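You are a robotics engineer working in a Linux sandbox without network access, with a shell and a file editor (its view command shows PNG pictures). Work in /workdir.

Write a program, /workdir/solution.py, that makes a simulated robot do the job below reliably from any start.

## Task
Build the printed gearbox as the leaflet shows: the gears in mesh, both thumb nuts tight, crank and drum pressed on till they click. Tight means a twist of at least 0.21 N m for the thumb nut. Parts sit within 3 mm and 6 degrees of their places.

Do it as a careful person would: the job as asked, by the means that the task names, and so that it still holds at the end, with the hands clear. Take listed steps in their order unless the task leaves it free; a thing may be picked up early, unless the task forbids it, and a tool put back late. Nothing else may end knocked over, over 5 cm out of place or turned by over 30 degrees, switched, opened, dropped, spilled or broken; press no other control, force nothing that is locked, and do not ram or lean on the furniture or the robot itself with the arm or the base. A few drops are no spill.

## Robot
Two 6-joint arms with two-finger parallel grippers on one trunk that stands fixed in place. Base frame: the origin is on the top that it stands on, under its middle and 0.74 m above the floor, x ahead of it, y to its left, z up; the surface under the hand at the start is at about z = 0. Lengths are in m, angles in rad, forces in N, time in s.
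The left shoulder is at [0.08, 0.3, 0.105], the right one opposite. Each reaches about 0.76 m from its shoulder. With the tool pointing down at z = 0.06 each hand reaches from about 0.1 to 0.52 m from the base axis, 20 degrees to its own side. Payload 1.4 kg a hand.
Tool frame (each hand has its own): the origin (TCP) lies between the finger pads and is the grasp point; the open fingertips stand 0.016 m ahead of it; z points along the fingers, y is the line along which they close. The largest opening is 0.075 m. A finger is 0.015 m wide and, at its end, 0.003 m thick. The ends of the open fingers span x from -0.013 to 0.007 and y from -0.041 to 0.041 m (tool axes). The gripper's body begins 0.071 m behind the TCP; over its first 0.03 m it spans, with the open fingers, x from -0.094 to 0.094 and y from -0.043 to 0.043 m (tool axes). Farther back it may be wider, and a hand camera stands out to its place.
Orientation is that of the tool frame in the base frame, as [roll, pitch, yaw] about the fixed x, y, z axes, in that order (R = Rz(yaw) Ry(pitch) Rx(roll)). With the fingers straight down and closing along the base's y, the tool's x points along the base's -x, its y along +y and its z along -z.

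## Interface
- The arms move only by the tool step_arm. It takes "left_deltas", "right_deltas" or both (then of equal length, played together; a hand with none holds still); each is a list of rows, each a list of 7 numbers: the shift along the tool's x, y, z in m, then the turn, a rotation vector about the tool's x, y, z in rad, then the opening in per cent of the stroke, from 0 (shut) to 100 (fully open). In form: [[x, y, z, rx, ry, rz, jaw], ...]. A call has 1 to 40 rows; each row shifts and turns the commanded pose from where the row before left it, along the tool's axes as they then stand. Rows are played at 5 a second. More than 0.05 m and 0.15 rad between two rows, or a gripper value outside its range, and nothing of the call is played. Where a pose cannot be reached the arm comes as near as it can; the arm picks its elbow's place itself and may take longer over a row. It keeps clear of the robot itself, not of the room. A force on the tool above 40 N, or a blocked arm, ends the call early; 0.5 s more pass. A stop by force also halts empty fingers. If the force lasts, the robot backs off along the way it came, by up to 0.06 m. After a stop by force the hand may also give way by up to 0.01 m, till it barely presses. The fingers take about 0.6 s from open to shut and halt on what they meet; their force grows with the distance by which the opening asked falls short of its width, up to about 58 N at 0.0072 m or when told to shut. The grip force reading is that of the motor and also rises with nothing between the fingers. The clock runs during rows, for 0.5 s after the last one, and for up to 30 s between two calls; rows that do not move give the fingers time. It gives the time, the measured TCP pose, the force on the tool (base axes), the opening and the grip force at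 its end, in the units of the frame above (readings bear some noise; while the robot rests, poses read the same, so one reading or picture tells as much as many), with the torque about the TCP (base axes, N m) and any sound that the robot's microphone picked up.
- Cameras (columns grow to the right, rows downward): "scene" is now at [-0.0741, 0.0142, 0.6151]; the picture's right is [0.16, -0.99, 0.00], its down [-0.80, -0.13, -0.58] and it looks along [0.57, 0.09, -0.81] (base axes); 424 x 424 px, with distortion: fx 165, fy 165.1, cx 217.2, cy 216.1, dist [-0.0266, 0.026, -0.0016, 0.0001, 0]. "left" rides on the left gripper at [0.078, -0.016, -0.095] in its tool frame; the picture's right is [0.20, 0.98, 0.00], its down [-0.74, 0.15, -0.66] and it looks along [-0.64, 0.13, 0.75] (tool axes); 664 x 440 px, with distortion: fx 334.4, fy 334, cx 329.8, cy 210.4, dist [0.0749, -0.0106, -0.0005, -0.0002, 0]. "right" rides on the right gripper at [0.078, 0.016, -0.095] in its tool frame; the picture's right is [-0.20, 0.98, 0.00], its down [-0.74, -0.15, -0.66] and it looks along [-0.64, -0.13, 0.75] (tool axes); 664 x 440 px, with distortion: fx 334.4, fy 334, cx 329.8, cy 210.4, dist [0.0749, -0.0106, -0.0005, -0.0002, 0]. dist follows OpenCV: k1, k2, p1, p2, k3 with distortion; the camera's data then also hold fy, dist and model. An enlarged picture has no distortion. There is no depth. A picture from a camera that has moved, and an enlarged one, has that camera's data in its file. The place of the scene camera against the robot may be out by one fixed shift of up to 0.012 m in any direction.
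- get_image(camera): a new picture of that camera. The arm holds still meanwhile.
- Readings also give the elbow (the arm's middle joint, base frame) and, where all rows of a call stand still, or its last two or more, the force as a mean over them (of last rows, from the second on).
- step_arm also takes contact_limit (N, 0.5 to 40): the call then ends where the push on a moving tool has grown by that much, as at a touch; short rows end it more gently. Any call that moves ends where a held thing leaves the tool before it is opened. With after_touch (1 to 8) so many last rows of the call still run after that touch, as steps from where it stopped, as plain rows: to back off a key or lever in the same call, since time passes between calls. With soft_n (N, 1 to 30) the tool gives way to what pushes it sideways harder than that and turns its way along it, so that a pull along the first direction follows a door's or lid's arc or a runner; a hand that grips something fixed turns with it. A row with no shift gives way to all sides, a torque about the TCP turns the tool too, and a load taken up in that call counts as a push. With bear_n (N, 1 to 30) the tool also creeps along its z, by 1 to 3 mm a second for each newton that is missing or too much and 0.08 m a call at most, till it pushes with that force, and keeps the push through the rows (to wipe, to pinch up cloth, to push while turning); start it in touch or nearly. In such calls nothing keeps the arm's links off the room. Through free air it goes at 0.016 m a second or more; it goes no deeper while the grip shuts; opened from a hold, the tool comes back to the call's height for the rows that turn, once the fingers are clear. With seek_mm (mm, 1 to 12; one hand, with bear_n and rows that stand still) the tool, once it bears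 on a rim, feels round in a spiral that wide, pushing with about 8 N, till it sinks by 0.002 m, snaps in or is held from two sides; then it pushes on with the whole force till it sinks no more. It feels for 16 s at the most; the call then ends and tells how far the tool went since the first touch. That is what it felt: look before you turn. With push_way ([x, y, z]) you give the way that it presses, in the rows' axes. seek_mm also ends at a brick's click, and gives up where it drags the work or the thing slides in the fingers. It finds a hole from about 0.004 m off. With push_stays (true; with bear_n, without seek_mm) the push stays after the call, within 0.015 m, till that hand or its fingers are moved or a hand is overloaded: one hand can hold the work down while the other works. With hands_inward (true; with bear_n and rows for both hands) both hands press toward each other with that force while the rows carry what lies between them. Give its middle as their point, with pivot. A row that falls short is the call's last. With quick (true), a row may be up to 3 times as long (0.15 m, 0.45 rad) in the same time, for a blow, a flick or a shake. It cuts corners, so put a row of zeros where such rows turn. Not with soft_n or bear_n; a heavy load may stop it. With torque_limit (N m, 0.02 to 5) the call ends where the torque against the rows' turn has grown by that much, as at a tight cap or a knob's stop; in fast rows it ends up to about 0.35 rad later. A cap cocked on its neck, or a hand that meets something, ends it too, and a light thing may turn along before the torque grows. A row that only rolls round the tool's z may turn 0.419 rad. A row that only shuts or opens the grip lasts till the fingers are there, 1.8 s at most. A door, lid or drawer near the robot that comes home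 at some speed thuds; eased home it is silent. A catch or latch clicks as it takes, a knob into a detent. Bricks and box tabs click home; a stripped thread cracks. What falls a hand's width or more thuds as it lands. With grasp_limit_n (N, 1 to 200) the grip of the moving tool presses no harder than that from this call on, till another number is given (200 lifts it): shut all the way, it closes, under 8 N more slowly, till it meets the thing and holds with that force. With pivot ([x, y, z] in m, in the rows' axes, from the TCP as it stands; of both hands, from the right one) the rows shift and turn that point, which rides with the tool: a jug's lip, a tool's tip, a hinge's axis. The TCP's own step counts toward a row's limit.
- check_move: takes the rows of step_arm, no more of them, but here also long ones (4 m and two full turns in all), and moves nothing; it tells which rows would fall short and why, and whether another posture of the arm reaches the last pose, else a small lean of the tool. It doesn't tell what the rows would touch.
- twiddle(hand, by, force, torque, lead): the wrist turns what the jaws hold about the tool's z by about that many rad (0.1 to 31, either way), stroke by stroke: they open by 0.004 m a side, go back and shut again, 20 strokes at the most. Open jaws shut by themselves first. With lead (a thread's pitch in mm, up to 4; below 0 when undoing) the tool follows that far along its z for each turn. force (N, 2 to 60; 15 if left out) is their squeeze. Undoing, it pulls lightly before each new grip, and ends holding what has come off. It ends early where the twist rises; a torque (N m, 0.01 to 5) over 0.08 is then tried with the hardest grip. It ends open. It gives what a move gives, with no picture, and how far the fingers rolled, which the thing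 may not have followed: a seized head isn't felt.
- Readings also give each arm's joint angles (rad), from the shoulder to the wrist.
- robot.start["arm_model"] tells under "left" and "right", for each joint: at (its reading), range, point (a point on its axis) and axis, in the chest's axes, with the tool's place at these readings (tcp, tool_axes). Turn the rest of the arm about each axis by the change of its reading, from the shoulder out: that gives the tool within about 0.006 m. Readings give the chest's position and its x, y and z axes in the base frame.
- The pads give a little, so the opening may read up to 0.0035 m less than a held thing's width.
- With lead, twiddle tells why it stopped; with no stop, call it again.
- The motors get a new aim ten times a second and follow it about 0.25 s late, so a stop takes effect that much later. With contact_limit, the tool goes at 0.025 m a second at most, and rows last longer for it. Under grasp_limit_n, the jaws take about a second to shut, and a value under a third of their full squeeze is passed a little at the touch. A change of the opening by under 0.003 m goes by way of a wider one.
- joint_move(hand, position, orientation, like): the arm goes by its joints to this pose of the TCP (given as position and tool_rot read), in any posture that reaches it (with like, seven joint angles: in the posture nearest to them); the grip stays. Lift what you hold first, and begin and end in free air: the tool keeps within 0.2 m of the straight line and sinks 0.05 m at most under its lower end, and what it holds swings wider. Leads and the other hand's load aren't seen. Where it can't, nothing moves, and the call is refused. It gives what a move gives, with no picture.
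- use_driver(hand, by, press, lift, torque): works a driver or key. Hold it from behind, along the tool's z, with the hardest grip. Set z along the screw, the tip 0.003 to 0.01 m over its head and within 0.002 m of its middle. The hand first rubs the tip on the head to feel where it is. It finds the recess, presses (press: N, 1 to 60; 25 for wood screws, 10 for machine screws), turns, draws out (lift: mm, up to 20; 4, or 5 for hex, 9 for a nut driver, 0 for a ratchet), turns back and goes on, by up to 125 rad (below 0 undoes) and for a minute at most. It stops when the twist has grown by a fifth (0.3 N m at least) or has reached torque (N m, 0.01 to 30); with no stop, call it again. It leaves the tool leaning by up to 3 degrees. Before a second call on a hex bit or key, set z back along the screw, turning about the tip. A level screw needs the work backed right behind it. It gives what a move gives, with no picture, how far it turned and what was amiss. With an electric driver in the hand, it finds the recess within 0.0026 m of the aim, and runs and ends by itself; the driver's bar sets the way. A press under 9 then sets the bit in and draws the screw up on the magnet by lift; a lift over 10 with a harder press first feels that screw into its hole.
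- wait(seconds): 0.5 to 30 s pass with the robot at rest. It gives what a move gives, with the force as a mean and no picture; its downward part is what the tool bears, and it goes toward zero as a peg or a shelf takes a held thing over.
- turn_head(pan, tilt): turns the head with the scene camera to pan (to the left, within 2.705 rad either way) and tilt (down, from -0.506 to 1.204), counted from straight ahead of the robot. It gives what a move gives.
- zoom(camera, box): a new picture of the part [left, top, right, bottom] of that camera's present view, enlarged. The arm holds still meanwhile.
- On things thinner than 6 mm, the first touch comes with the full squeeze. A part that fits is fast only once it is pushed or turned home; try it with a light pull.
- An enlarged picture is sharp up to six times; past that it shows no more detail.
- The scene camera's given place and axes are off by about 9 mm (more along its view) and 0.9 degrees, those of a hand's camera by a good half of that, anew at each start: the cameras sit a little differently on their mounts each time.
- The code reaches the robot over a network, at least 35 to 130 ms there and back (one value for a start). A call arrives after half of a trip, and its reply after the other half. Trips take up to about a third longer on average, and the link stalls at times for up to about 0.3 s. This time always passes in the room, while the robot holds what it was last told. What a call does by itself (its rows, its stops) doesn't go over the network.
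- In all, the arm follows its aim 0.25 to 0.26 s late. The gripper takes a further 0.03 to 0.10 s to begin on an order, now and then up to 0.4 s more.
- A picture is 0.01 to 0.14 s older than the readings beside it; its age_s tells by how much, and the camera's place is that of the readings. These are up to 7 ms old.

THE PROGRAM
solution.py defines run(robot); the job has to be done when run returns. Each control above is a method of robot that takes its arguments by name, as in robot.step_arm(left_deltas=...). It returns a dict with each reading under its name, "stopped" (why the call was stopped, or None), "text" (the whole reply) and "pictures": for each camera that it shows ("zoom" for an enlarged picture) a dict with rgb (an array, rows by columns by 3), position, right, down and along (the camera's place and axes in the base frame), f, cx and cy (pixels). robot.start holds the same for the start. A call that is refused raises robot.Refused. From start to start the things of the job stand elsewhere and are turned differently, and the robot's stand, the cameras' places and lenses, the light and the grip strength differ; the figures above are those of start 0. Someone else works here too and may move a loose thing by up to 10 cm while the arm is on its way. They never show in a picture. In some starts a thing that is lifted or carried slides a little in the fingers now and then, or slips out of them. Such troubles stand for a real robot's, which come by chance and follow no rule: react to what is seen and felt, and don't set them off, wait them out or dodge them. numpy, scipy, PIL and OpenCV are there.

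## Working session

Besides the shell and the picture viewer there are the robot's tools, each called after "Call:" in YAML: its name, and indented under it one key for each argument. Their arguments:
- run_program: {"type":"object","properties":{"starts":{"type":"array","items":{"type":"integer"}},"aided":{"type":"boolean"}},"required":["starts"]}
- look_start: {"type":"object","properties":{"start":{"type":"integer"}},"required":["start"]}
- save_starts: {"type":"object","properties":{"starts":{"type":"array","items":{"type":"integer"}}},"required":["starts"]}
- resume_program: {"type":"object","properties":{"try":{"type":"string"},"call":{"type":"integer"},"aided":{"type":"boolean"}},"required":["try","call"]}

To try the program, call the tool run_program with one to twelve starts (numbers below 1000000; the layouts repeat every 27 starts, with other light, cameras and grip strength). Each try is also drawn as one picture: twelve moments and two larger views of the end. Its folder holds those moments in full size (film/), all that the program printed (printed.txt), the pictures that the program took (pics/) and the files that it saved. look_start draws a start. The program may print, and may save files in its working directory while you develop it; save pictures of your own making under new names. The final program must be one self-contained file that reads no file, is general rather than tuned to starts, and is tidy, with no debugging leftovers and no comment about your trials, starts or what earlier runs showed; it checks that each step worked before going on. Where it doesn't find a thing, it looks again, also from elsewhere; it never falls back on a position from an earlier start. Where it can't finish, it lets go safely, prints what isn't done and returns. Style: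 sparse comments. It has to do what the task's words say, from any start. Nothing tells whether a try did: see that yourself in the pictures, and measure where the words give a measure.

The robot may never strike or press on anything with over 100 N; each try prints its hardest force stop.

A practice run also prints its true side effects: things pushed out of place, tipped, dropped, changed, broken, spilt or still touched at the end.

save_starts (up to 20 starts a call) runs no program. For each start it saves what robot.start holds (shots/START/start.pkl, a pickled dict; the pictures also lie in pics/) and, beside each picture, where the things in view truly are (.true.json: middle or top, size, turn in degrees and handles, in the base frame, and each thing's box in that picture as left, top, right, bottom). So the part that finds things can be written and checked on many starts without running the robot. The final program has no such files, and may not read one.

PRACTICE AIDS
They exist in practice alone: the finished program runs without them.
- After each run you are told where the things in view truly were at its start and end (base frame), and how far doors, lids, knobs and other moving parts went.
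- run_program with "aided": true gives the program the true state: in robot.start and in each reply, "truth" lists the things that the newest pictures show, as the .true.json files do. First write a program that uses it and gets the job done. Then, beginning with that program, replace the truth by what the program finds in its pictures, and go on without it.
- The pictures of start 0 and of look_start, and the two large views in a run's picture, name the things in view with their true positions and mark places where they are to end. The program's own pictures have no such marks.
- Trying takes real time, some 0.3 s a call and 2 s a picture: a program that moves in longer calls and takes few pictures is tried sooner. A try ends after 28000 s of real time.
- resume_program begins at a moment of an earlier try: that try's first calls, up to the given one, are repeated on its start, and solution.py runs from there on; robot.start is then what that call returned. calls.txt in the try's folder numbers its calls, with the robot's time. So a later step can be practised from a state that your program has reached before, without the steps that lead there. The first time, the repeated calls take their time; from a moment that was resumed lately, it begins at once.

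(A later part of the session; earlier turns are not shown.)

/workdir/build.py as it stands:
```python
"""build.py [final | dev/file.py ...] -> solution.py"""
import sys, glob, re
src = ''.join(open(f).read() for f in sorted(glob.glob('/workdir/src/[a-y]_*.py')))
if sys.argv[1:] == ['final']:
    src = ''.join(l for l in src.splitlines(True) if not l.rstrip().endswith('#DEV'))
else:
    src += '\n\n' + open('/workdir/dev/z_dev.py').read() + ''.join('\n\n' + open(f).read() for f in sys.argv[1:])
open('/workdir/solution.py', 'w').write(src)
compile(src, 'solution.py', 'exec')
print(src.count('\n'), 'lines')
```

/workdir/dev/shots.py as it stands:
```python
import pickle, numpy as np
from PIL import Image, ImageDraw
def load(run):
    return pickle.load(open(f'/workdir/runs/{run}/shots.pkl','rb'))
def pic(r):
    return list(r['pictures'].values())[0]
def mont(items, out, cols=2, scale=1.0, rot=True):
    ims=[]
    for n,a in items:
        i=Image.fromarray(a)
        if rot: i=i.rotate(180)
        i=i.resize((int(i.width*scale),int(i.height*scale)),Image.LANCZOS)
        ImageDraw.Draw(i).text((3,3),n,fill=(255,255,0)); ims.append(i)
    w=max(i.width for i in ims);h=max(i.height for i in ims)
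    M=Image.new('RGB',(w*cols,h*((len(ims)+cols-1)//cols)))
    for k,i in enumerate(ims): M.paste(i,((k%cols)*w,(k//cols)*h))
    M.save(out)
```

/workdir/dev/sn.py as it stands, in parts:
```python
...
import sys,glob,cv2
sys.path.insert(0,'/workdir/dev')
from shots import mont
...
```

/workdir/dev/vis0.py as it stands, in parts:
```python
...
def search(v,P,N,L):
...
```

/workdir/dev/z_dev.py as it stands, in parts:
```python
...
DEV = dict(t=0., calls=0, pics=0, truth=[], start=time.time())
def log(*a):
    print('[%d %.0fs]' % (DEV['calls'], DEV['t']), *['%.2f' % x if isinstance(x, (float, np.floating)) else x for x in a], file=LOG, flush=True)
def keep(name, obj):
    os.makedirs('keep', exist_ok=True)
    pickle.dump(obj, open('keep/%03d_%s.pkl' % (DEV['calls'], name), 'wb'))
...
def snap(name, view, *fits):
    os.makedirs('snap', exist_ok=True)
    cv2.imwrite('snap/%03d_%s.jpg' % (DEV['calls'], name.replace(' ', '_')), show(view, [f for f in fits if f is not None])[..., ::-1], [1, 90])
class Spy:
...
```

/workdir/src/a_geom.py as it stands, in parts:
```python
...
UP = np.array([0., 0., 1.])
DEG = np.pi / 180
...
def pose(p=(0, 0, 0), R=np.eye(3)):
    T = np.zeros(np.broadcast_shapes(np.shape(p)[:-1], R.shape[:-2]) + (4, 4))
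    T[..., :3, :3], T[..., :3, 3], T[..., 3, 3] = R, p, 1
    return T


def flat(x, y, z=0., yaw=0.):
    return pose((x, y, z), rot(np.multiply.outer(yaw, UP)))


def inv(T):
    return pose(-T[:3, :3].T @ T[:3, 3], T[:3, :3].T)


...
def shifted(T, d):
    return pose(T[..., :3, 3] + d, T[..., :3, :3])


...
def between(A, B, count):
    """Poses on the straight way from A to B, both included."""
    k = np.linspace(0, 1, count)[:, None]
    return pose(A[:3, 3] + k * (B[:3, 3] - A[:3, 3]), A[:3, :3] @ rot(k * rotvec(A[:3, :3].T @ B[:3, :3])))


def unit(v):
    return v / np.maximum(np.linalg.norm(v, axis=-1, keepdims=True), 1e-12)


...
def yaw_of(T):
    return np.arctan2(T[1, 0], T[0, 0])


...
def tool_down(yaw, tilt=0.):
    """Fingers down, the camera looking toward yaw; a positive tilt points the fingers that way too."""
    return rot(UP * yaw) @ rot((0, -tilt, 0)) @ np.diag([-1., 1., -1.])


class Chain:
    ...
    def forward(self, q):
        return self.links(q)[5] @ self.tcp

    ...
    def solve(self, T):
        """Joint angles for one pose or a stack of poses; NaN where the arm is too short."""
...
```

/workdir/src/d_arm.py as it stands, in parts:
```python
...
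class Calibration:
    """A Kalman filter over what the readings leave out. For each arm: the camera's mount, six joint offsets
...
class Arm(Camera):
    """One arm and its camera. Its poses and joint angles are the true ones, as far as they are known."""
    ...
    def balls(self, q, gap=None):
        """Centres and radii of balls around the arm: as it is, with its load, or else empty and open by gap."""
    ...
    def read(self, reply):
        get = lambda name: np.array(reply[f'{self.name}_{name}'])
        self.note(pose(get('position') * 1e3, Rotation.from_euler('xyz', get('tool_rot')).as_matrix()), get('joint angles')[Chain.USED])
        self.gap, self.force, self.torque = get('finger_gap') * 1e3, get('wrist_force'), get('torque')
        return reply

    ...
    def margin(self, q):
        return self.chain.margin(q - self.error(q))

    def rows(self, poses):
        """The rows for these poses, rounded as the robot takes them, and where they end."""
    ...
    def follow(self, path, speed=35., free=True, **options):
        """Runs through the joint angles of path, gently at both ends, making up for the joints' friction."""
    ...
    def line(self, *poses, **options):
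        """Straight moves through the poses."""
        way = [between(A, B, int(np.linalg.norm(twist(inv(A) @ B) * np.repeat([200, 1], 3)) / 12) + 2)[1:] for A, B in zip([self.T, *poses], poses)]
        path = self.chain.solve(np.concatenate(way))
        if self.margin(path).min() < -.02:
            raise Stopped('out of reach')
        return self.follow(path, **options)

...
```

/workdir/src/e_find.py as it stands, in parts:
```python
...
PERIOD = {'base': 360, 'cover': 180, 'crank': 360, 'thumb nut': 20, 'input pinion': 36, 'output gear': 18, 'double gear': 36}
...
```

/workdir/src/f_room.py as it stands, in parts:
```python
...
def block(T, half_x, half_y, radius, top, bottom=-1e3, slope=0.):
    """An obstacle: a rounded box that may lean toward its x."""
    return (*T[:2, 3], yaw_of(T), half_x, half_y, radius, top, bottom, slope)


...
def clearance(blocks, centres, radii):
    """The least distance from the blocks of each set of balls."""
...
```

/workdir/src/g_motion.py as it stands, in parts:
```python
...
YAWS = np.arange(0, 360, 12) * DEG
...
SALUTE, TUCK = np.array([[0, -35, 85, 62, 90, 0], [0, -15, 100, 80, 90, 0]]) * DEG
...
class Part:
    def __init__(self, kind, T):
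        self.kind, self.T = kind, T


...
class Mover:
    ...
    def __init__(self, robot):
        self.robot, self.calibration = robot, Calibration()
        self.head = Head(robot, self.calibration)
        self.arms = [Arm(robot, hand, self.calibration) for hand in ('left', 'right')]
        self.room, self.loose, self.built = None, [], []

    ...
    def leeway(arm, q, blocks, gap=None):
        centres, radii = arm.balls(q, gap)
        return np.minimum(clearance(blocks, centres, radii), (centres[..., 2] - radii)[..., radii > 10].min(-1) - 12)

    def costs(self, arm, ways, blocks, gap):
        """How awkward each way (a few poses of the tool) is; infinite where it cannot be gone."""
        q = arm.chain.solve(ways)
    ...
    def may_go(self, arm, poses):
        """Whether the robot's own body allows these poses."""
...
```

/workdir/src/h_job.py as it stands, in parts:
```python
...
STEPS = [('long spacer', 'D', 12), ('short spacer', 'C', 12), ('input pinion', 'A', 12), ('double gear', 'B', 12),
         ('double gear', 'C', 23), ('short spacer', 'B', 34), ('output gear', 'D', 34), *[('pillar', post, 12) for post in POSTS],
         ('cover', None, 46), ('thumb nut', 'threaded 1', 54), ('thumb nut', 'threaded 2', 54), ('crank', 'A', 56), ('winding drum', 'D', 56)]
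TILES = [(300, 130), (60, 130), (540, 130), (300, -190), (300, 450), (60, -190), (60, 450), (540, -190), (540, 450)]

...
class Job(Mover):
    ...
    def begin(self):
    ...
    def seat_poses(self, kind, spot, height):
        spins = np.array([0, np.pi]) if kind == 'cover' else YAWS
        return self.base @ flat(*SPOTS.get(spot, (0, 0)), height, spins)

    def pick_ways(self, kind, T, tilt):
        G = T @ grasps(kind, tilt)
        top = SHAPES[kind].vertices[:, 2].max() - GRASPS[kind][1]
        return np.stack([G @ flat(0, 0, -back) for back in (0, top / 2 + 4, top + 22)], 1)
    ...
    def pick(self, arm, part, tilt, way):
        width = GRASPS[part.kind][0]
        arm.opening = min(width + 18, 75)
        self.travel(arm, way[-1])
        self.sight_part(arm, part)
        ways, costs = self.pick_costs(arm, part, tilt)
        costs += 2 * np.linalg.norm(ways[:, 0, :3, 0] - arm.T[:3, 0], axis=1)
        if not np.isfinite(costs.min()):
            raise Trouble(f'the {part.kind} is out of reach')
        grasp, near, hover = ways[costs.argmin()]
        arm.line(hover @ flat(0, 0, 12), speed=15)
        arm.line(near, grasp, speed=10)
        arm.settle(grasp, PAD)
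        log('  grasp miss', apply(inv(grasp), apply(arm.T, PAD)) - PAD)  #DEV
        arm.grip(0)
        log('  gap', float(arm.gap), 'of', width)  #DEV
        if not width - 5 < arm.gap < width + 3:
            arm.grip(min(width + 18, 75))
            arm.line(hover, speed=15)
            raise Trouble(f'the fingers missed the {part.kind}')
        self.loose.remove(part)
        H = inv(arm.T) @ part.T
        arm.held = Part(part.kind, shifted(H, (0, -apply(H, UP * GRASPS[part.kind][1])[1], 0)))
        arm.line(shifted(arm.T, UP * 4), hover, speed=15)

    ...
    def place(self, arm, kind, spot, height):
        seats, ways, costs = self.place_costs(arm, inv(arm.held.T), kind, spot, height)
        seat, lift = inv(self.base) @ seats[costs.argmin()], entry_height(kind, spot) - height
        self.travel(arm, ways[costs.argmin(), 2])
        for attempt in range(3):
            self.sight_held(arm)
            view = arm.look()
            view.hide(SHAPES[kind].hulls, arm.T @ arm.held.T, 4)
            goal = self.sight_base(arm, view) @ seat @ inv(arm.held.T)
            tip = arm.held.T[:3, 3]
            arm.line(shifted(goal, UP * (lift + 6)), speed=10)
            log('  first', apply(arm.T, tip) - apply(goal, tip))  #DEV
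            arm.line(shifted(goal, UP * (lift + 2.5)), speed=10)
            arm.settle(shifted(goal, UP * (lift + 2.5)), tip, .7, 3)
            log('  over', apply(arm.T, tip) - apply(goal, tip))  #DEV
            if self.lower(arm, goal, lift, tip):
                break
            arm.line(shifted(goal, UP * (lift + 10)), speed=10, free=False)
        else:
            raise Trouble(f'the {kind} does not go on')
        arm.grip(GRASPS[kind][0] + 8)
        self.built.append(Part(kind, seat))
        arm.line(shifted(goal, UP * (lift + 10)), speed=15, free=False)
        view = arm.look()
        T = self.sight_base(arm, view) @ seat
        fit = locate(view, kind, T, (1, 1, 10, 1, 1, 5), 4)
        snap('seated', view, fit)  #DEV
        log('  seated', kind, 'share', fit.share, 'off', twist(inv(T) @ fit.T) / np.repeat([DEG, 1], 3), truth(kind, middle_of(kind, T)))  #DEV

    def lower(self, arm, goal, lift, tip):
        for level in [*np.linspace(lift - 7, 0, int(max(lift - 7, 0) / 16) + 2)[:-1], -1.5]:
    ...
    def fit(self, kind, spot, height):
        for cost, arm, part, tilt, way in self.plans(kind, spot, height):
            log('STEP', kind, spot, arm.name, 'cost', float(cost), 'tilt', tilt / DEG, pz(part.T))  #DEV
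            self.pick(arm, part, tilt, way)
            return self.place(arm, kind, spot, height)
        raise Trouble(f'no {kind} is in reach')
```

```bash
cd /workdir; python3 - <<'E'
import re
p='src/g_motion.py'; s=open(p).read()
s=s.replace('''        centres, radii = arm.balls(q, gap)
        return np.minimum(clearance(blocks, centres, radii), (centres[..., 2] - radii)[..., radii > 10].min(-1) - 12)
''','''        centres, radii = arm.balls(q, gap)
        hand = len(radii) - sum(map(len, arm.limbs))
        turret = clearance([block(flat(*arm.chain.foot), 0, 0, 64, 150)], centres[..., :hand, :], radii[:hand])
        return np.min([clearance(blocks, centres, radii), turret, (centres[..., 2] - radii)[..., radii > 10].min(-1) - 12], 0)
''')
s=s.replace('''    def __init__(self, kind, T):
        self.kind, self.T = kind, T
''','''    def __init__(self, kind, T, spot=None):
        self.kind, self.T, self.spot = kind, T, spot
''')
open(p,'w').write(s)

p='src/h_job.py'; s=open(p).read()
s=s.replace('''        spins = np.array([0, np.pi]) if kind == 'cover' else YAWS
        return self.base''','''        spins = np.array([0, np.pi]) if kind == 'cover' else YAWS
        if kind in WHEELS:
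            # A gap of the wheel has to face a tooth of the pinion that drives it.
            driver = [part for part in self.built if part.kind in PINION_PHASE][-1]
            spins = (9 + 18 * np.arange(20)) * DEG - (yaw_of(driver.T) + PINION_PHASE[driver.kind]) / 2
        return self.base''')
s=s.replace('''TILES = [''','''WHEELS, PINION_PHASE = ('double gear', 'output gear'), {'input pinion': 0., 'double gear': 9 * DEG}
TILES = [''')
s=s.replace('''        grasp, near, hover = ways[costs.argmin()]
        arm.line(hover @''','''        grasp, near, hover = ways[costs.argmin()]
        self.may_go(arm, [hover, grasp])
        arm.line(hover @''')
s=s.replace('''        self.built.append(Part(kind, seat))
''','''        self.built.append(Part(kind, seat, spot))
''')
s=s.replace('''        snap('seated', view, fit)  #DEV
''','''        snap('seated', view, fit)  #DEV
        if PERIOD.get(kind) and fit.share > .4:
            self.built[-1].T = seat @ flat(0, 0, 0, yaw_of(inv(T) @ fit.T))
''')
open(p,'w').write(s)

p='dev/z_dev.py'; s=open(p).read()
s+='''
class JobPickler(pickle.Pickler):
    def persistent_id(s, o):
        if isinstance(o, Spy): return 'spy'
        if isinstance(o, type) and globals().get(o.__name__) is o and o.__module__ == __name__: return o.__name__
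def keep_job(job, name='job'):
    os.makedirs('keep', exist_ok=True)
    for c in [job.head, *job.arms]:
        c.lens = {k: (np.broadcast_to(np.uint8(0), v.shape) if k == 'rgb' else v) for k, v in c.lens.items()}
    JobPickler(open('keep/%03d_%s.pkl' % (DEV['calls'], name), 'wb')).dump(job)
def load_job(spy, run, call, name='job'):
    import glob
    class U(pickle.Unpickler):
        def persistent_load(s, k): return spy if k == 'spy' else globals()[k]
    DEV['calls'] = call
    return U(open(glob.glob('/workdir/runs/%s/keep/%03d_%s.pkl' % (run, call, name))[0], 'rb')).load()
'''
open(p,'w').write(s)
E
cat > dev/x7.py <<'E'
def run(robot):
    job = Job(Spy(robot))
    try:
        job.begin()
        keep_job(job)
        for step in STEPS[:12]:
            job.fit(*step)
            keep_job(job)
    except Exception:
        log(traceback.format_exc())
    keep('moves', DEV['moves'])
    log('real', time.time() - DEV['start'])
E
python3 build.py dev/x7.py; head -5 runs/017_start4/calls.txt | cut -c1-200; tail -3 runs/017_start4/calls.txt | cut -c1-200; tail -5 runs/017_start4/log.txt
```

```text
1425 lines
1 3.6 s step_arm
2 7.2 s step_arm
3 7.3 s zoom
4 7.4 s zoom
5 7.6 s zoom
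125 211.9 s step_arm
126 213.3 s step_arm
127 214.7 s step_arm
  File "solution.py", line 1310, in place
    raise Trouble(f'the {kind} does not go on')
<run_path>.Trouble: the double gear does not go on

[127 215s] real 253.71
```

Call:
run_program:
  starts: [0,4]
  aided: true

```text
start 0: the program ran to its end; ended at 137 s after 75 calls; force stops 0; side effects: none; picture: runs/019_start0/film.png
truly, at the start (base frame, m): gearbox base middle [0.308, 0.067, 0.033], turned -85.0 degrees; pillar middle [0.174, -0.022, 0.017], turned 95.0 degrees; pillar middle [0.492, -0.255, 0.017], turned 125.0 degrees; pillar middle [0.276, -0.111, 0.017], turned -2.0 degrees; pillar middle [0.343, -0.207, 0.017], turned 146.0 degrees; short spacer middle [0.208, -0.254, 0.006], turned 43.0 degrees; long spacer middle [0.387, -0.148, 0.011], turned 50.0 degrees; double gear middle [0.205, 0.237, 0.011], turned -8.0 degrees; double gear middle [0.098, 0.067, 0.011], turned 64.0 degrees; output gear middle [0.227, 0.329, 0.017], turned -158.0 degrees; gearbox cover middle [0.43, 0.08, 0.004], turned 81.0 degrees; thumb nut middle [0.568, -0.228, 0.007], turned 61.0 degrees; thumb nut middle [0.523, -0.107, 0.007], turned -130.0 degrees; crank middle [0.281, 0.263, 0.015], turned 4.0 degrees; winding drum middle [0.414, 0.249, 0.009], turned 68.0 degrees; burnt hot end middle [0.435, -0.365, 0.007], turned -90.0 degrees
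truly, at the end (base frame, m): gearbox base middle [0.308, 0.067, 0.033], turned -85.0 degrees; pillar middle [0.174, -0.022, 0.017], turned 95.0 degrees; pillar middle [0.276, -0.111, 0.017], turned -2.0 degrees; short spacer middle [0.31, 0.048, 0.018], turned 103.0 degrees; long spacer middle [0.313, 0.01, 0.023], turned 120.0 degrees; double gear middle [0.205, 0.237, 0.011], turned -8.0 degrees; double gear middle [0.098, 0.067, 0.011], turned 64.0 degrees; input pinion middle [0.148, 0.334, 0.028], turned 12.0 degrees; output gear middle [0.227, 0.329, 0.017], turned -158.0 degrees; gearbox cover middle [0.43, 0.08, 0.004], turned 81.0 degrees; thumb nut middle [0.523, -0.107, 0.007], turned -130.0 degrees; crank middle [0.281, 0.263, 0.015], turned 4.0 degrees; winding drum middle [0.414, 0.249, 0.009], turned 68.0 degrees; gearbox leaflet middle [0.61, 0.191, 0.133], turned -95.0 degrees

start 4: the program ran to its end; ended at 179 s after 105 calls; force stops 0; side effects: none; picture: runs/019_start4/film.png
truly, at the start (base frame, m): gearbox base middle [0.328, 0.04, 0.033], turned -84.0 degrees; pillar middle [0.478, -0.211, 0.017], turned 126.0 degrees; pillar middle [0.154, -0.032, 0.017], turned -119.0 degrees; pillar middle [0.067, -0.083, 0.017], turned 66.0 degrees; pillar middle [0.124, -0.196, 0.017], turned 93.0 degrees; long spacer middle [0.304, -0.125, 0.011], turned 65.0 degrees; double gear middle [0.211, -0.013, 0.011], turned -94.0 degrees; double gear middle [0.271, 0.346, 0.011], turned -170.0 degrees; input pinion middle [0.224, 0.162, 0.028], turned -36.0 degrees; output gear middle [0.324, 0.261, 0.017], turned -92.0 degrees; gearbox cover middle [0.459, 0.09, 0.004], turned -87.0 degrees; thumb nut middle [0.149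, 0.012, 0.007], turned -96.0 degrees; thumb nut middle [0.365, -0.174, 0.007], turned -129.0 degrees; crank middle [0.193, 0.075, 0.015], turned -104.0 degrees; winding drum middle [0.436, 0.263, 0.009], turned 24.0 degrees; burnt hot end middle [0.435, -0.365, 0.007], turned -90.0 degrees
truly, at the end (base frame, m): gearbox base middle [0.328, 0.04, 0.033], turned -84.0 degrees; pillar middle [0.478, -0.211, 0.017], turned 126.0 degrees; pillar middle [0.154, -0.032, 0.017], turned -119.0 degrees; pillar middle [0.067, -0.083, 0.017], turned 66.0 degrees; pillar middle [0.124, -0.196, 0.017], turned 93.0 degrees; double gear middle [0.211, -0.013, 0.011], turned -94.0 degrees; double gear middle [0.337, 0.38, 0.011], turned -168.0 degrees; input pinion middle [0.322, 0.096, 0.04], turned -84.0 degrees; output gear middle [0.324, 0.261, 0.017], turned -92.0 degrees; gearbox cover middle [0.459, 0.09, 0.004], turned -87.0 degrees; thumb nut middle [0.149, 0.012, 0.007], turned -96.0 degrees; thumb nut middle [0.365, -0.174, 0.007], turned -129.0 degrees; crank middle [0.193, 0.075, 0.015], turned -104.0 degrees; winding drum middle [0.436, 0.263, 0.009], turned 24.0 degrees; new hot end middle [0.305, -0.33, 0.007], turned -90.0 degrees; burnt hot end middle [0.435, -0.365, 0.007], turned -90.0 degrees
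```

```bash
cd /workdir; for s in 0 4; do grep -v -e stock -e travel -e ' base ' runs/019_start$s/log.txt | tail -22 | cut -c1-260; done; grep stock runs/019_start0/log.txt | cut -c1-150
```

```text
[57 112s]   sight short spacer score 0.90 share 0.99 moved [4.2 3.  0.4] (212.9 -252.2 0.4 yaw -2.3 lean 0.8)
[57 112s]   at (212.7 -252.2 0.1 yaw -2.2 lean 0.0) truth [ 208. -254.    6.] err [ 4.7  1.8 -0.4] yaw 43.0 tilt 0
[58 112s]   check ok
[60 116s]   grasp miss [-0.2  0.4  0.4]
[61 117s]   gap 13.70 of 16
[64 122s]   held short spacer share 1.00 n 78 support 0.37 moved [-1.3 -1.1 -0.3 -0.8  1.  -0.1] sd [0.4 0.2 2.  0.1 0.1 0.1] truth [306.  47.  72.] err [ 2.2  2.1 -0.4] yaw 103.0 tilt 1
[66 124s]   first [ 1.5  1.5 47.2]
[68 126s]   over [-0.5 -0.1 45.7]
[69 128s]   lower 35.00 [-0.3  0.4 35.4] F [2.6 4.  1.3]
[70 130s]   lower 23.33 [-0.3  0.1 23.6] F [1.2 3.2 0.9]
[71 131s]   lower 11.67 [-0.5 -0.2 11.9] F [-1.   0.7  1. ]
[72 133s]   lower -1.50 [-0.4 -0.3  0.1] F [-0.6  0.   3.4]
[75 137s]   seated short spacer share 0.72 off [-0.1 -0.3  1.   0.3 -0.2 -0.1] truth [310.  48.  18.] err [ 2.9  2.5 -0.7] yaw 103.0 tilt 0
[75 137s] Traceback (most recent call last):
  File "solution.py", line 1420, in run
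    job.fit(*step)
    ~~~~~~~^^^^^^^
  File "solution.py", line 1344, in fit
    raise Trouble(f'no {kind} is in reach')
<run_path>.Trouble: no input pinion is in reach

[75 137s] real 227.26
[88 155s]   lower 23.00 [ 0.9 -0.3 23.3] F [-0.5 -0.2  1.2]
[89 156s]   lower 11.50 [ 0.9 -0.2 11.9] F [-0.4 -0.2  1. ]
[90 158s]   lower -1.50 [ 0.  -0.7 -0.4] F [ 2.3 -1.8 10.7]
[93 161s]   seated input pinion share 0.86 off [ 0.1 -0.1  0.6  0.4 -0.8 -0.7] truth [322.  96.  40.] err [ 7.7 -6.1  0.4] yaw -84.0 tilt 0
[93 161s] STEP double gear B left cost 1.11 tilt 8.00 (283.5 342.9 0.0 yaw 36.3 lean 0.0)
[95 165s]   sight double gear score 0.70 share 0.94 moved [32.2 15.  -0.8] (315.7 357.9 -0.8 yaw 36.9 lean 0.7)
[95 165s]   at (316.0 357.9 -0.4 yaw 36.8 lean 0.0) truth [312. 367.  11.] err [ 4.  -9.1 -0.4] yaw -168.0 tilt 0
[96 165s]   check ok
[102 174s]   grasp miss [ 1.3 -1.1 -1. ]
[103 175s]   gap 0.10 of 28.30
[105 178s] Traceback (most recent call last):
  File "solution.py", line 1420, in run
    job.fit(*step)
    ~~~~~~~^^^^^^^
  File "solution.py", line 1342, in fit
    self.pick(arm, part, tilt, way)
    ~~~~~~~~~^^^^^^^^^^^^^^^^^^^^^^
  File "solution.py", line 1282, in pick
    raise Trouble(f'the fingers missed the {part.kind}')
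<run_path>.Trouble: the fingers missed the double gear

[105 178s] real 293.34
[25 40s]   stock winding drum 0.92 (416.9 249.5 0.0 yaw -0.0 lean 0.0) truth [414. 249.   9.] err [2.9 0.5 0. ] yaw 68.0 tilt 0
[25 40s]   stock cover 0.90 (431.5 79.5 0.0 yaw 81.4 lean 0.0) truth [430.  80.   4.] err [ 1.5 -0.5  0. ] yaw 81.0 tilt 0
[25 40s]   stock thumb nut 0.87 (571.0 -229.8 0.0 yaw 4.0 lean 0.0) truth [ 568. -228.    7.] err [ 3.  -1.8  0. ] yaw 61.0 tilt 0
[25 40s]   stock output gear 0.87 (229.0 330.1 0.0 yaw 13.1 lean 0.0) truth [227. 329.  17.] err [2.  1.1 0. ] yaw -158.0 tilt 0
[25 40s]   stock long spacer 0.86 (388.6 -149.1 0.0 yaw 1.1 lean 0.0) truth [ 387. -148.   11.] err [ 1.6 -1.1  0. ] yaw 50.0 tilt 0
[25 40s]   stock double gear 0.86 (99.2 66.4 0.0 yaw 19.4 lean 0.0) truth [98. 67. 11.] err [ 1.2 -0.6  0. ] yaw 64.0 tilt 0
[25 40s]   stock double gear 0.85 (207.0 237.5 0.0 yaw 19.4 lean 0.0) truth [205. 237.  11.] err [2.  0.5 0. ] yaw -8.0 tilt 0
[25 40s]   stock thumb nut 0.85 (526.3 -108.2 0.0 yaw 6.4 lean 0.0) truth [ 523. -107.    7.] err [ 3.3 -1.2  0. ] yaw -130.0 tilt 0
[25 40s]   stock crank 0.83 (271.4 262.3 0.0 yaw 2.7 lean 0.0) truth [281. 263.  15.] err [ 2.4 -0.1  0. ] yaw 4.0 tilt 0
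[25 40s]   stock pillar 0.81 (494.9 -256.5 0.0 yaw -1.3 lean 0.0) truth [ 492. -255.   17.] err [ 2.9 -1.5  0. ] yaw 125.0 tilt 0
[25 40s]   stock pillar 0.80 (174.6 -22.6 0.0 yaw -0.6 lean 0.0) truth [174. -22.  17.] err [ 0.6 -0.6  0. ] yaw 95.0 tilt 0
[25 40s]   stock short spacer 0.78 (288.4 -232.2 0.0 yaw 0.4 lean 0.0) truth [ 287. -231.    6.] err [ 1.4 -1.2 -0.5] yaw 118.0 tilt 0
[25 40s]   stock short spacer 0.77 (208.6 -255.2 0.0 yaw -2.2 lean 0.0) truth [ 208. -254.    6.] err [ 0.6 -1.2 -0.5] yaw 43.0 tilt 0
[25 40s]   stock pillar 0.68 (343.9 -208.0 0.0 yaw -0.6 lean 0.0) truth [ 343. -207.   17.] err [ 0.9 -1.   0. ] yaw 146.0 tilt 0
[25 40s]   stock pillar 0.65 (277.0 -111.3 0.0 yaw -0.1 lean 0.0) truth [ 276. -111.   17.] err [ 1.  -0.3  0. ] yaw -2.0 tilt 0
[25 40s]   stock input pinion 0.37 (150.0 334.1 0.0 yaw 16.5 lean 0.0) no truth
```

```bash
cd /workdir; cat > dev/t6.py <<'E'
import json,glob,numpy as np
names=['pillar','short spacer','long spacer','double gear','input pinion','output gear','gearbox cover','thumb nut','crank','winding drum','gearbox base']
for s in range(17):
    th=[]
    for f in glob.glob(f'/workdir/shots/{s}/pics/*.true.json'):
        d=json.load(open(f)); d=d['things'] if isinstance(d,dict) and 'things' in d else d
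        for t in d:
            if t['name'] in names and not any(t['name']==u['name'] and np.allclose(t['centre'],u['centre'],atol=.003) for u in th): th.append(t)
    out=[]
    for t in th:
        c=np.array(t['centre'][:2])*1e3; d=min(np.hypot(*(c-(60,300))),np.hypot(*(c-(60,-300)))); m=np.hypot(*(c-(20,0)))
        if t['name']=='gearbox base': out.insert(0,'BASE(%d,%d,%d)'%(*c,t['yaw']))
        elif d<150 or d>470 or m<110: out.append('%s(%d,%d)%s'%(t['name'],*c,' T%d'%d if d<150 or d>470 else ' M%d'%m))
    print(s,len(th),'; '.join(out))
E
python3 dev/t6.py; python3 -c "
import json;d=json.load(open('/workdir/shots/3/pics/'+sorted(__import__('os').listdir('/workdir/shots/3/pics'))[2]));print(str(d)[:600])"
```

```text
0 15 BASE(308,67,-85); double gear(98,67) M102; thumb nut(568,-228) T513; thumb nut(523,-107) T501
1 16 BASE(332,17,-90); pillar(616,-148) T576; output gear(183,315) T123; thumb nut(535,-141) T500
2 16 BASE(333,77,-84); short spacer(79,-67) M89; gearbox cover(469,0) T507
3 15 BASE(308,159,-98); pillar(149,270) T93; pillar(504,141) T471; short spacer(517,-156) T479
4 15 BASE(328,40,-84); pillar(67,-83) M95; pillar(124,-196) T122
5 13 BASE(286,81,-88); thumb nut(502,-67) T499
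6 16 BASE(399,55,44); pillar(553,-111) T527
7 16 BASE(334,58,-88)
8 14 BASE(321,183,-87); double gear(183,301) T123
9 16 BASE(289,114,-97); pillar(95,75) M106; pillar(528,-30) T540; short spacer(76,-169) T131; long spacer(98,24) M81; double gear(158,314) T98
10 16 BASE(304,27,-89); pillar(599,-155) T558; gearbox cover(472,28) T493; crank(155,195) T141
11 16 BASE(321,39,-86); pillar(94,182) T122; pillar(497,123) T471; double gear(111,-27) M94
12 16 BASE(227,69,166); short spacer(491,84) T482; crank(168,217) T136
13 15 BASE(201,166,-90); short spacer(92,-24) M75; input pinion(-21,303) T81; thumb nut(455,8) T491
14 15 BASE(312,-32,82); pillar(509,34) T521; short spacer(506,-82) T496
15 16 BASE(208,66,176); gearbox cover(473,61) T477; thumb nut(541,-133) T509
16 16 BASE(338,229,-91); short spacer(72,34) M62; long spacer(178,243) T131; thumb nut(496,113) T474
{'time_s': 0.0, 'things': [{'name': 'gearbox base', 'centre': [0.308, 0.159, 0.033], 'size': [0.25, 0.09, 0.066], 'yaw': -98.0, 'tilt': 0, 'foot_top_z': [0.0, 0.066], 'box': [185, -24, 316, 22]}, {'name': 'pillar', 'centre': [0.32, -0.175, 0.017], 'size': [0.016, 0.016, 0.034], 'yaw': -85.0, 'tilt': 0, 'foot_top_z': [0.0, 0.034]}, {'name': 'pillar', 'centre': [0.149, 0.27, 0.017], 'size': [0.016, 0.016, 0.034], 'yaw': 113.0, 'tilt': 0, 'foot_top_z': [0.0, 0.034]}, {'name': 'pillar', 'centre': [0.244, -0.015, 0.017], 'size': [0.016, 0.016, 0.034], 'yaw': 67.0, 'tilt': 0, 'foot_top_z': [0.0, 0.0
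```

```bash
cd /workdir; cat > dev/x9.py <<'E'
def run(robot):
    robot = Spy(robot); cal = Calibration(); arms = [Arm(robot, h, cal) for h in ('left', 'right')]; D = []
    for a in arms: a.follow([TUCK, SALUTE])
    a = arms[0]; a.follow([TUCK]); rng = np.random.default_rng(int(robot.start['left_position'][0] * 1e6 + robot.start['right_position'][0] * 1e8))
    keep('arms', [x.angles for x in arms])
    while len(D) < 660:
        case = len(D) % 3
        centre, r, b = [((60, 300), rng.uniform(70, 150), rng.uniform(-2.6, 1.2)), ((20, 0), rng.uniform(45, 120), rng.uniform(-1.7, 1.7)), ((60, -300), rng.uniform(60, 130), rng.uniform(-.8, 2.))][case]
        T = pose((centre[0] + r * np.cos(b), centre[1] + r * np.sin(b), rng.uniform(10, 45)), tool_down(rng.uniform(-4, 4), rng.uniform(-42, 55) * DEG))
        q = a.chain.solve(T)
        if a.margin(q) < .02: continue
        C, R = a.balls(q, 75)
        if (C[:, 2] - R)[R > 10].min() < 0: continue
        away = np.r_[unit(T[:2, 3] - centre), 0]
        H = shifted(T, away * 70 + UP * 30); qh = a.chain.solve(H)
        if a.margin(qh) < .02: continue
        t = np.r_[qh[0], TUCK[1:5], qh[5]]
        way = np.vstack([np.linspace(TUCK, t, 5)[1:], np.linspace(t, qh, 5)[1:], q])
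        try: text = robot.check_move(left_deltas=a.rows(a.chain.forward(way))[0])['text']
        except robot.Refused as e: text = 'refused ' + str(e)
        D.append((case, way, text))
    keep('D', D)
E
python3 build.py dev/x9.py
```

```text
1435 lines
```

Call:
run_program:
  starts: [1]
  aided: true

```text
start 1: the program ran to its end; ended at 46 s after 663 calls; force stops 0; side effects: none; picture: runs/020_start1/film.png
truly, at the start (base frame, m): gearbox base middle [0.332, 0.017, 0.033], turned -90.0 degrees; pillar middle [0.616, -0.148, 0.017], turned -19.0 degrees; pillar middle [0.242, -0.146, 0.017], turned -123.0 degrees; pillar middle [0.218, 0.081, 0.017], turned -164.0 degrees; pillar middle [0.415, -0.246, 0.017], turned -179.0 degrees; short spacer middle [0.197, 0.02, 0.006], turned -163.0 degrees; short spacer middle [0.199, -0.052, 0.006], turned -26.0 degrees; long spacer middle [0.257, -0.203, 0.011], turned 49.0 degrees; double gear middle [0.32, 0.286, 0.011], turned 116.0 degrees; double gear middle [0.444, 0.29, 0.011], turned -171.0 degrees; input pinion middle [0.338, 0.36, 0.028], turned 152.0 degrees; output gear middle [0.183, 0.315, 0.017], turned 73.0 degrees; gearbox cover middle [0.422, 0.062, 0.004], turned -90.0 degrees; thumb nut middle [0.535, -0.141, 0.007], turned -10.0 degrees; thumb nut middle [0.089, -0.14, 0.007], turned 108.0 degrees; crank middle [0.288, 0.205, 0.015], turned 140.0 degrees
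truly, at the end (base frame, m): gearbox base middle [0.332, 0.017, 0.033], turned -90.0 degrees; pillar middle [0.616, -0.148, 0.017], turned -19.0 degrees; pillar middle [0.242, -0.146, 0.017], turned -123.0 degrees; pillar middle [0.218, 0.081, 0.017], turned -164.0 degrees; pillar middle [0.415, -0.246, 0.017], turned -179.0 degrees; short spacer middle [0.197, 0.02, 0.006], turned -163.0 degrees; short spacer middle [0.199, -0.052, 0.006], turned -26.0 degrees; long spacer middle [0.257, -0.203, 0.011], turned 49.0 degrees; double gear middle [0.32, 0.286, 0.011], turned 116.0 degrees; double gear middle [0.444, 0.29, 0.011], turned -171.0 degrees; input pinion middle [0.338, 0.36, 0.028], turned 152.0 degrees; output gear middle [0.183, 0.315, 0.017], turned 73.0 degrees; gearbox cover middle [0.422, 0.062, 0.004], turned -90.0 degrees; thumb nut middle [0.535, -0.141, 0.007], turned -10.0 degrees; thumb nut middle [0.089, -0.14, 0.007], turned 108.0 degrees; crank middle [0.288, 0.205, 0.015], turned 140.0 degrees
```

```bash
cd /workdir; cat > /tmp/t3.py <<'E'
import sys; sys.path.insert(0,'/workdir/dev')
from lib import *
import re,collections
D=pickle.load(open(glob.glob('/workdir/runs/020_start1/keep/*D.pkl')[0],'rb'))
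class R: start=pickle.load(open('/workdir/shots/1/start.pkl','rb'))
a=Arm(R,'left',Calibration())
for c in range(3):
  for k,v in collections.Counter(re.sub(r'(?<=by )[-\d.]+|(?<=and )[\d.]+','#',t.split(';')[0])[:160].replace('left hand would fall short: ','') for cc,q,t in D if cc==c).most_common(8): print(c,v,k)
S=[]
for c,way,t in D:
    if 'every' in t: S.append((c,way[-1],True)); continue
    m=re.search(r'\(row (\d+): (.*?); short by ([\d.]+) m',t)
    if m and 'meet' in m.group(2) and m.group(1)=='9':
        S.append((c,way[-1],False))
pickle.dump(S,open('/tmp/S.pkl','wb'))
for c,blk in ((0,block(flat(60,300),0,0,0,150)),(1,block(flat(20,0),0,0,0,700)),(2,block(flat(60,-300),0,0,0,150))):
    L=[]
    for cc,q,ok in S:
        if cc!=c: continue
        C,Rr=a.balls(q,75); n=len(C)-19 if c==0 else len(C)
        d=np.hypot(C[:n,0]-blk[0],C[:n,1]-blk[1]); d=np.where(C[:n,2]>blk[6],np.hypot(np.maximum(d-40,0),C[:n,2]-blk[6])+40,d)-Rr[:n]
        L.append((d.min(),ok,d.argmin()))
    L.sort(); print(c,' '.join('%d%s'%(d,'' if ok else 'X') for d,ok,k in L))
E
python3 /tmp/t3.py
```

```text
0 122 row 9 (row 9: the arm would meet the robot's body
0 31 every row is in reach
0 18 row 8, 9 (row 8: the arm would meet the robot's body
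0 9 row 4, 5, 6, 7, 8, 9 (row 4: the arm would meet the robot's body
0 9 row 7, 8, 9 (row 7: the arm would meet the robot's body
0 6 row 6, 7, 8, 9 (row 6: the arm would meet the robot's body
0 6 row 5, 6, 7, 8, 9 (row 5: the arm would meet the robot's body
0 3 row 4, 5, 6, 9 (row 4: the arm would meet the robot's body
1 89 row 9 (row 9: the arm would meet the robot's body
1 58 every row is in reach
1 34 row 8, 9 (row 8: the arm would meet the robot's body
1 13 row 5, 6, 7, 8, 9 (row 5: the arm would meet the robot's body
1 7 row 7, 8, 9 (row 7: the arm would meet the robot's body
1 7 row 6, 7, 8, 9 (row 6: the arm would meet the robot's body
1 2 row 4, 8 (row 4: the arm would meet the robot's body
1 2 row 4, 5, 6, 7, 8, 9 (row 4: the arm would meet the robot's body
2 85 row 9 (row 9: the arm would meet the robot's body
2 46 row 5, 6, 7, 8, 9 (row 5: the arm would meet the robot's body
2 35 row 9 (row 9: the arm would meet the other arm
2 17 row 6, 7, 8, 9 (row 6: the arm would meet the robot's body
2 17 row 8, 9 (row 8: the arm would meet the robot's body
2 10 every row is in reach
2 4 row 4, 5, 6, 7, 8, 9 (row 4: the arm would meet the robot's body
2 3 row 7, 8, 9 (row 7: the arm would meet the robot's body
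0 -10X -4X -1X 0X 1X 1X 2X 3X 4X 4X 5X 5X 5X 5X 6X 7X 8X 9X 10X 10X 10X 11X 11X 12X 12X 12X 13X 14X 14X 15X 15X 15X 15X 18X 18X 19X 19X 19X 21X 21X 22X 22X 23X 23X 24X 24X 25X 25X 26X 26X 27X 27X 27X 28X 29X 30X 31X 32X 32X 32X 32X 33X 33X 33X 35X 35X 35X 36X 36X 36X 36X 37X 39X 39X 39X 40X 40X 41X 41X 41X 42X 42X 42X 44X 44X 45X 46 46X 47X 47X 47X 47 48X 48X 50X 50X 50X 51X 51X 51X 51X 51X 52X 52X 53X 53 53X 53 54 54X 55X 56X 56X 57X 57X 58 58X 58X 59X 60 60 62 62 63 63X 64X 64 64 65X 67 67X 68 70X 71 71 72X 72 75 75X 76 76 79 80 83 83 84X 85 86 86X 86 89 94 96
1 -38X -37X -33X -32X -32X -32X -30X -28X -27X -27X -25X -24X -23X -23 -22X -22 -19X -19X -19X -18X -17X -16X -15X -15X -15X -14X -13X -13X -13X -13 -12X -12X -11X -11X -11 -11X -10X -10X -9X -9X -9X -9X -9X -8X -8X -8X -8X -7 -7X -7X -5X -5X -5X -5X -5X -4X -4X -4X -4X -3 -3X -2 -2X -2X -1X -1X -1X 0X 0X 0X 1X 1X 2X 2 2X 3 3X 4X 5X 6X 6X 6X 7 8X 8X 8 9X 10X 10X 10X 11X 11X 11 13 13X 13X 14X 15 15 16X 16X 16 19 20 21 21 21 22 23 26 26X 27 27 28X 28 28 29 29 30 32 32 34 35 36 37 37 38 39 42 42X 43 43 43 46 46 51 51 51 52 55 57 58 58 58 66 67 80
2 -3X -2X -2X -1X -1X 0X 0X 2X 3X 4X 5X 5X 8X 8X 9X 10X 10X 10X 12X 13X 13X 14X 14X 15X 15X 16X 16X 16X 17X 18X 18X 18X 18X 18X 18X 19X 19X 19X 19X 20X 20X 20X 20X 22X 22X 22X 23X 23X 24X 24X 25X 25X 26X 26X 26X 27X 28X 29X 30X 30X 30X 31X 31X 31X 31X 31X 31X 32X 32X 32X 33X 33X 33X 34X 34X 34X 35X 35X 35X 36X 36X 37X 38X 38X 38X 39X 39X 40X 40X 42X 42X 42X 43X 43X 43X 45X 46X 46X 46X 46X 47X 48X 48X 49X 49X 50X 50 52X 54X 54X 55X 55X 55 56 58X 58 58X 59X 60X 61X 64X 64 64X 70 71X 71 77X 91 93 101
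```

View /workdir/runs/019_start0/film.png

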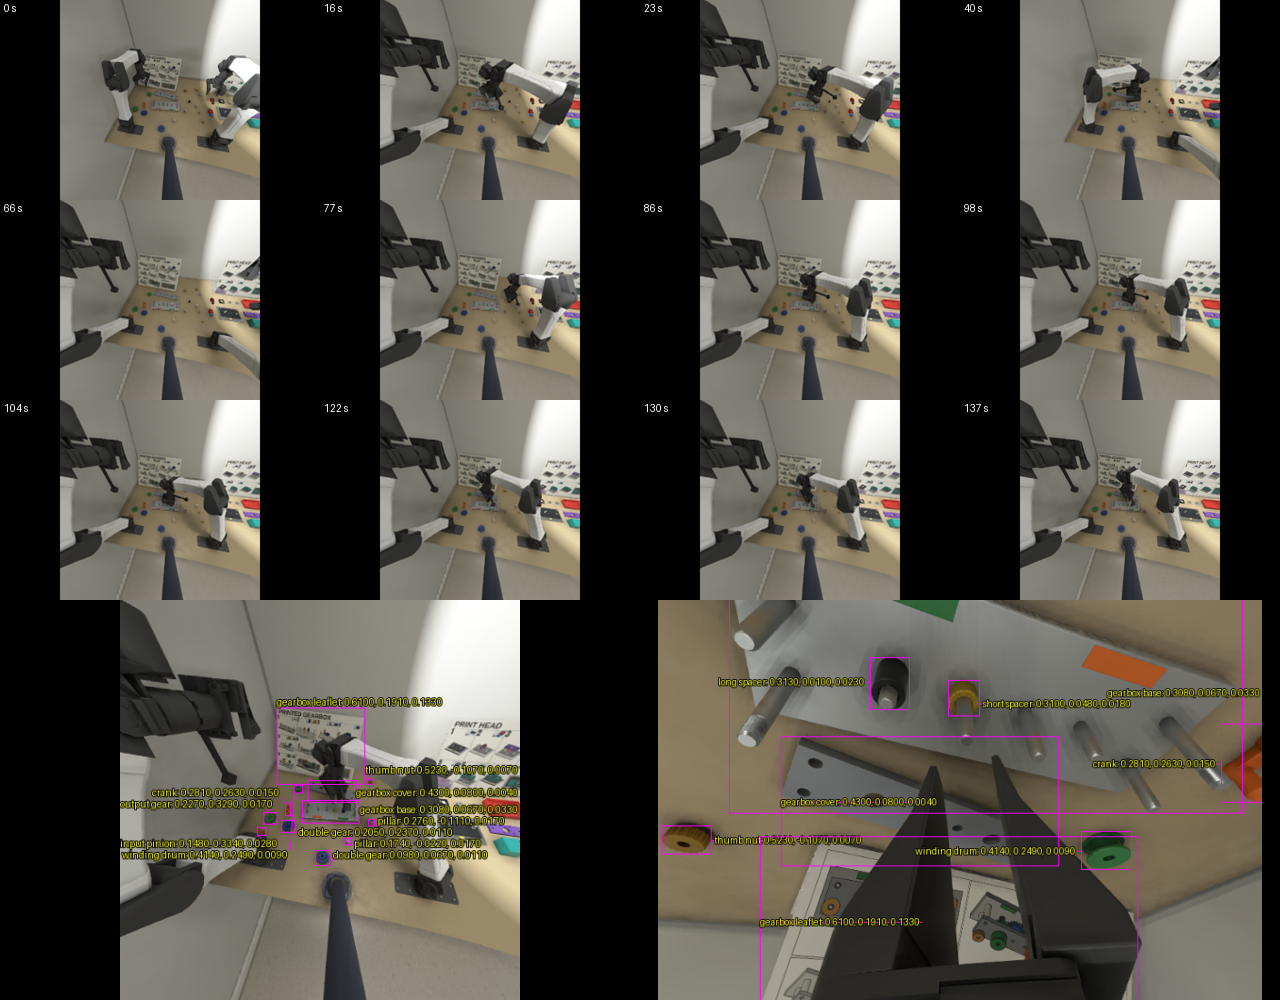

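```bash
cd /workdir; cat > /tmp/t4.py <<'E'
import sys; sys.path.insert(0,'/workdir/dev')
from lib import *
import re
from scipy.optimize import minimize
D=pickle.load(open(glob.glob('/workdir/runs/020_start1/keep/*D.pkl')[0],'rb'))
class R: start=pickle.load(open('/workdir/shots/1/start.pkl','rb'))
a=Arm(R,'left',Calibration())
S=[]
for c,way,t in D:
    if 'every' in t: S.append((c,way[-1],1,'')); continue
    m=re.search(r'\(row (\d+): (.*?); short by ([\d.]+) m and ([\d.]+)',t)
    if not m or 'meet' not in m.group(2): continue
    k=int(m.group(1))-1
    if k<4: continue
    A,B=a.chain.forward(way[k-1]),a.chain.forward(way[k]); L=np.linalg.norm(A[:3,3]-B[:3,3]); f=1-float(m.group(3))*1e3/L
    if 0.05<f<1:
        S.append((c,a.chain.solve(between(A,B,101)[int(f*100)]),0,m.group(2)))
    else: S.append((c,way[k],-1,m.group(2)))
pickle.dump(S,open('/tmp/S.pkl','wb'))
for c in range(3):
    s=[x for x in S if x[0]==c and np.isfinite(x[1]).all() and 'other' not in x[3]]
    q=np.array([x[1] for x in s]); y=np.array([x[2] for x in s]); C,Rr=a.balls(q,75); n=len(Rr)-19
    print(c,[(y==k).sum() for k in (1,0,-1)])
    if c==1:
        f=lambda p: np.minimum((np.hypot((C[...,0]-p[0]-p[1]*C[...,2]/100)/np.hypot(1,p[1]/100),C[...,1])-Rr-p[2]).min(1), clearance([block(flat(p[0],0),0,0,p[3],p[4])],C,Rr))
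        p0=[20,-20,22,48,15]
    else:
        Y=300 if c==0 else -300; m=n if c==0 else len(Rr)
        mast=(np.hypot(C[...,0]-20+.2*C[...,2],C[...,1])-Rr-25).min(1) if c==2 else 99+0*y
        f=lambda p: np.minimum(mast,clearance([block(flat(60,Y),0,0,p[0],p[1]),block(flat(60,Y),36,100,p[2],p[3])],C[:,:m],Rr[:m]))
        p0=[55,140,5,20]
    def loss(p):
        d=f(p); r=np.where(y==0,d-1.5,np.where(y>0,np.minimum(d,0),np.maximum(d,0))); return np.log1p((r/3)**2).sum()
    p=minimize(loss,p0,method='Powell').x; d=f(p)
    print(p,'boundary pct',np.percentile(d[y==0],[2,10,25,50,75,90,98]),'ok low',np.sort(d[y>0])[:8])
    i=np.argsort(-np.abs(d)*(y==0))[:10]
    for k in i: print('   %.0f'%d[k],np.round(q[k]/DEG),np.round(a.chain.forward(q[k])[:3,3]))
E
python3 /tmp/t4.py
```

```text
0 [np.int64(31), np.int64(150), np.int64(13)]
[ 57.84 137.23  -3.27  72.84] boundary pct [-9.69 -3.38 -0.76  2.07  6.63 26.05 52.  ] ok low [-11.28  -9.95  -7.92  -4.71  -4.05  -3.49  -0.73   0.26]
   52 [ 96.  -9. 111.  78.  82.  34.] [ -6. 112. 138.]
   52 [101. -13. 117.  73.  84.  50.] [-26. 116. 126.]
   52 [101. -12. 109.  75.  84.  69.] [-42.  86. 158.]
   52 [105. -15. 101.  80.  90.  37.] [-22.  96. 195.]
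   52 [110. -16. 103.  78.  89. -45.] [ 10.  84. 193.]
   52 [118. -15. 104.  78.  91. -83.] [-16.  61. 190.]
   52 [103. -11. 120.  72.  98. -49.] [ 71. 104. 106.]
   52 [ 95. -10. 112.  71.  90.  21.] [ 25.  85. 130.]
   52 [ 96.  12. 119.  73. 113. -38.] [131. 114.  65.]
   52 [104. -14. 106.  77.  91. -65.] [ 46.  64. 177.]
1 [np.int64(58), np.int64(144), np.int64(7)]
[ 22.08 -40.24  33.42  35.13  42.74] boundary pct [-13.56  -4.62  -0.68   2.65   8.94  46.    46.  ] ok low [-3.11 -2.4  -2.27 -2.   -1.15 -0.88 -0.18  1.04]
   46 [146. -11. 135.  70. 104. -40.] [ -2. 177.  62.]
   46 [ 92. -42. 139.  49.  91.   1.] [ 55. 107. 109.]
   46 [131. -30. 142.  67.  98. -91.] [ 19. 151.  64.]
   46 [  97.  -32.  141.   68.   91. -111.] [ 84. 139.  65.]
   46 [ 93. -44. 136.  65.  78. -30.] [ 40. 159. 112.]
   46 [164. -19. 144.  73. 119. -51.] [ 10. 172.  78.]
   46 [ 86. -23. 136.  68.  85.  64.] [ 14. 156.  71.]
   46 [ 92.  48.  46.  85.  78. -94.] [  51. -171.   76.]
   46 [101. -42. 142.  57.  96.  15.] [ 37. 150.  80.]
   46 [ 85.  39.  63.  65.  67. -61.] [  72. -172.   77.]
2 [np.int64(10), np.int64(155), np.int64(13)]
[  0.62 164.52   4.82  62.76] boundary pct [-30.56 -25.78 -20.5   -2.77   3.     6.42   8.96] ok low [-3.63  1.5   1.98  2.2   8.22 11.15 12.81 20.39]
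   -37 [101.  -3.  95.  77.  92. -77.] [ 56.   8. 185.]
   -32 [102.  -6.  95.  78.  90. -50.] [ 38.  38. 191.]
   -32 [ 97.   3.  91.  77.  89. -83.] [ 61. -19. 174.]
   -31 [111. -14. 100.  80.  90. -90.] [  8.  45. 208.]
   -29 [110. -14. 100.  80.  91. -85.] [ 15.  48. 207.]
   -29 [109. -14. 100.  79.  91.  84.] [-59.  73. 204.]
   -29 [100. -11. 100.  74.  92.  28.] [  4.  61. 187.]
   -29 [96. -7. 99. 72. 91. 16.] [ 24.  41. 176.]
   -29 [96. -4. 94. 75. 91. 11.] [ 26.  35. 186.]
   -28 [100. -11.  99.  76.  91.  25.] [  4.  68. 190.]
```

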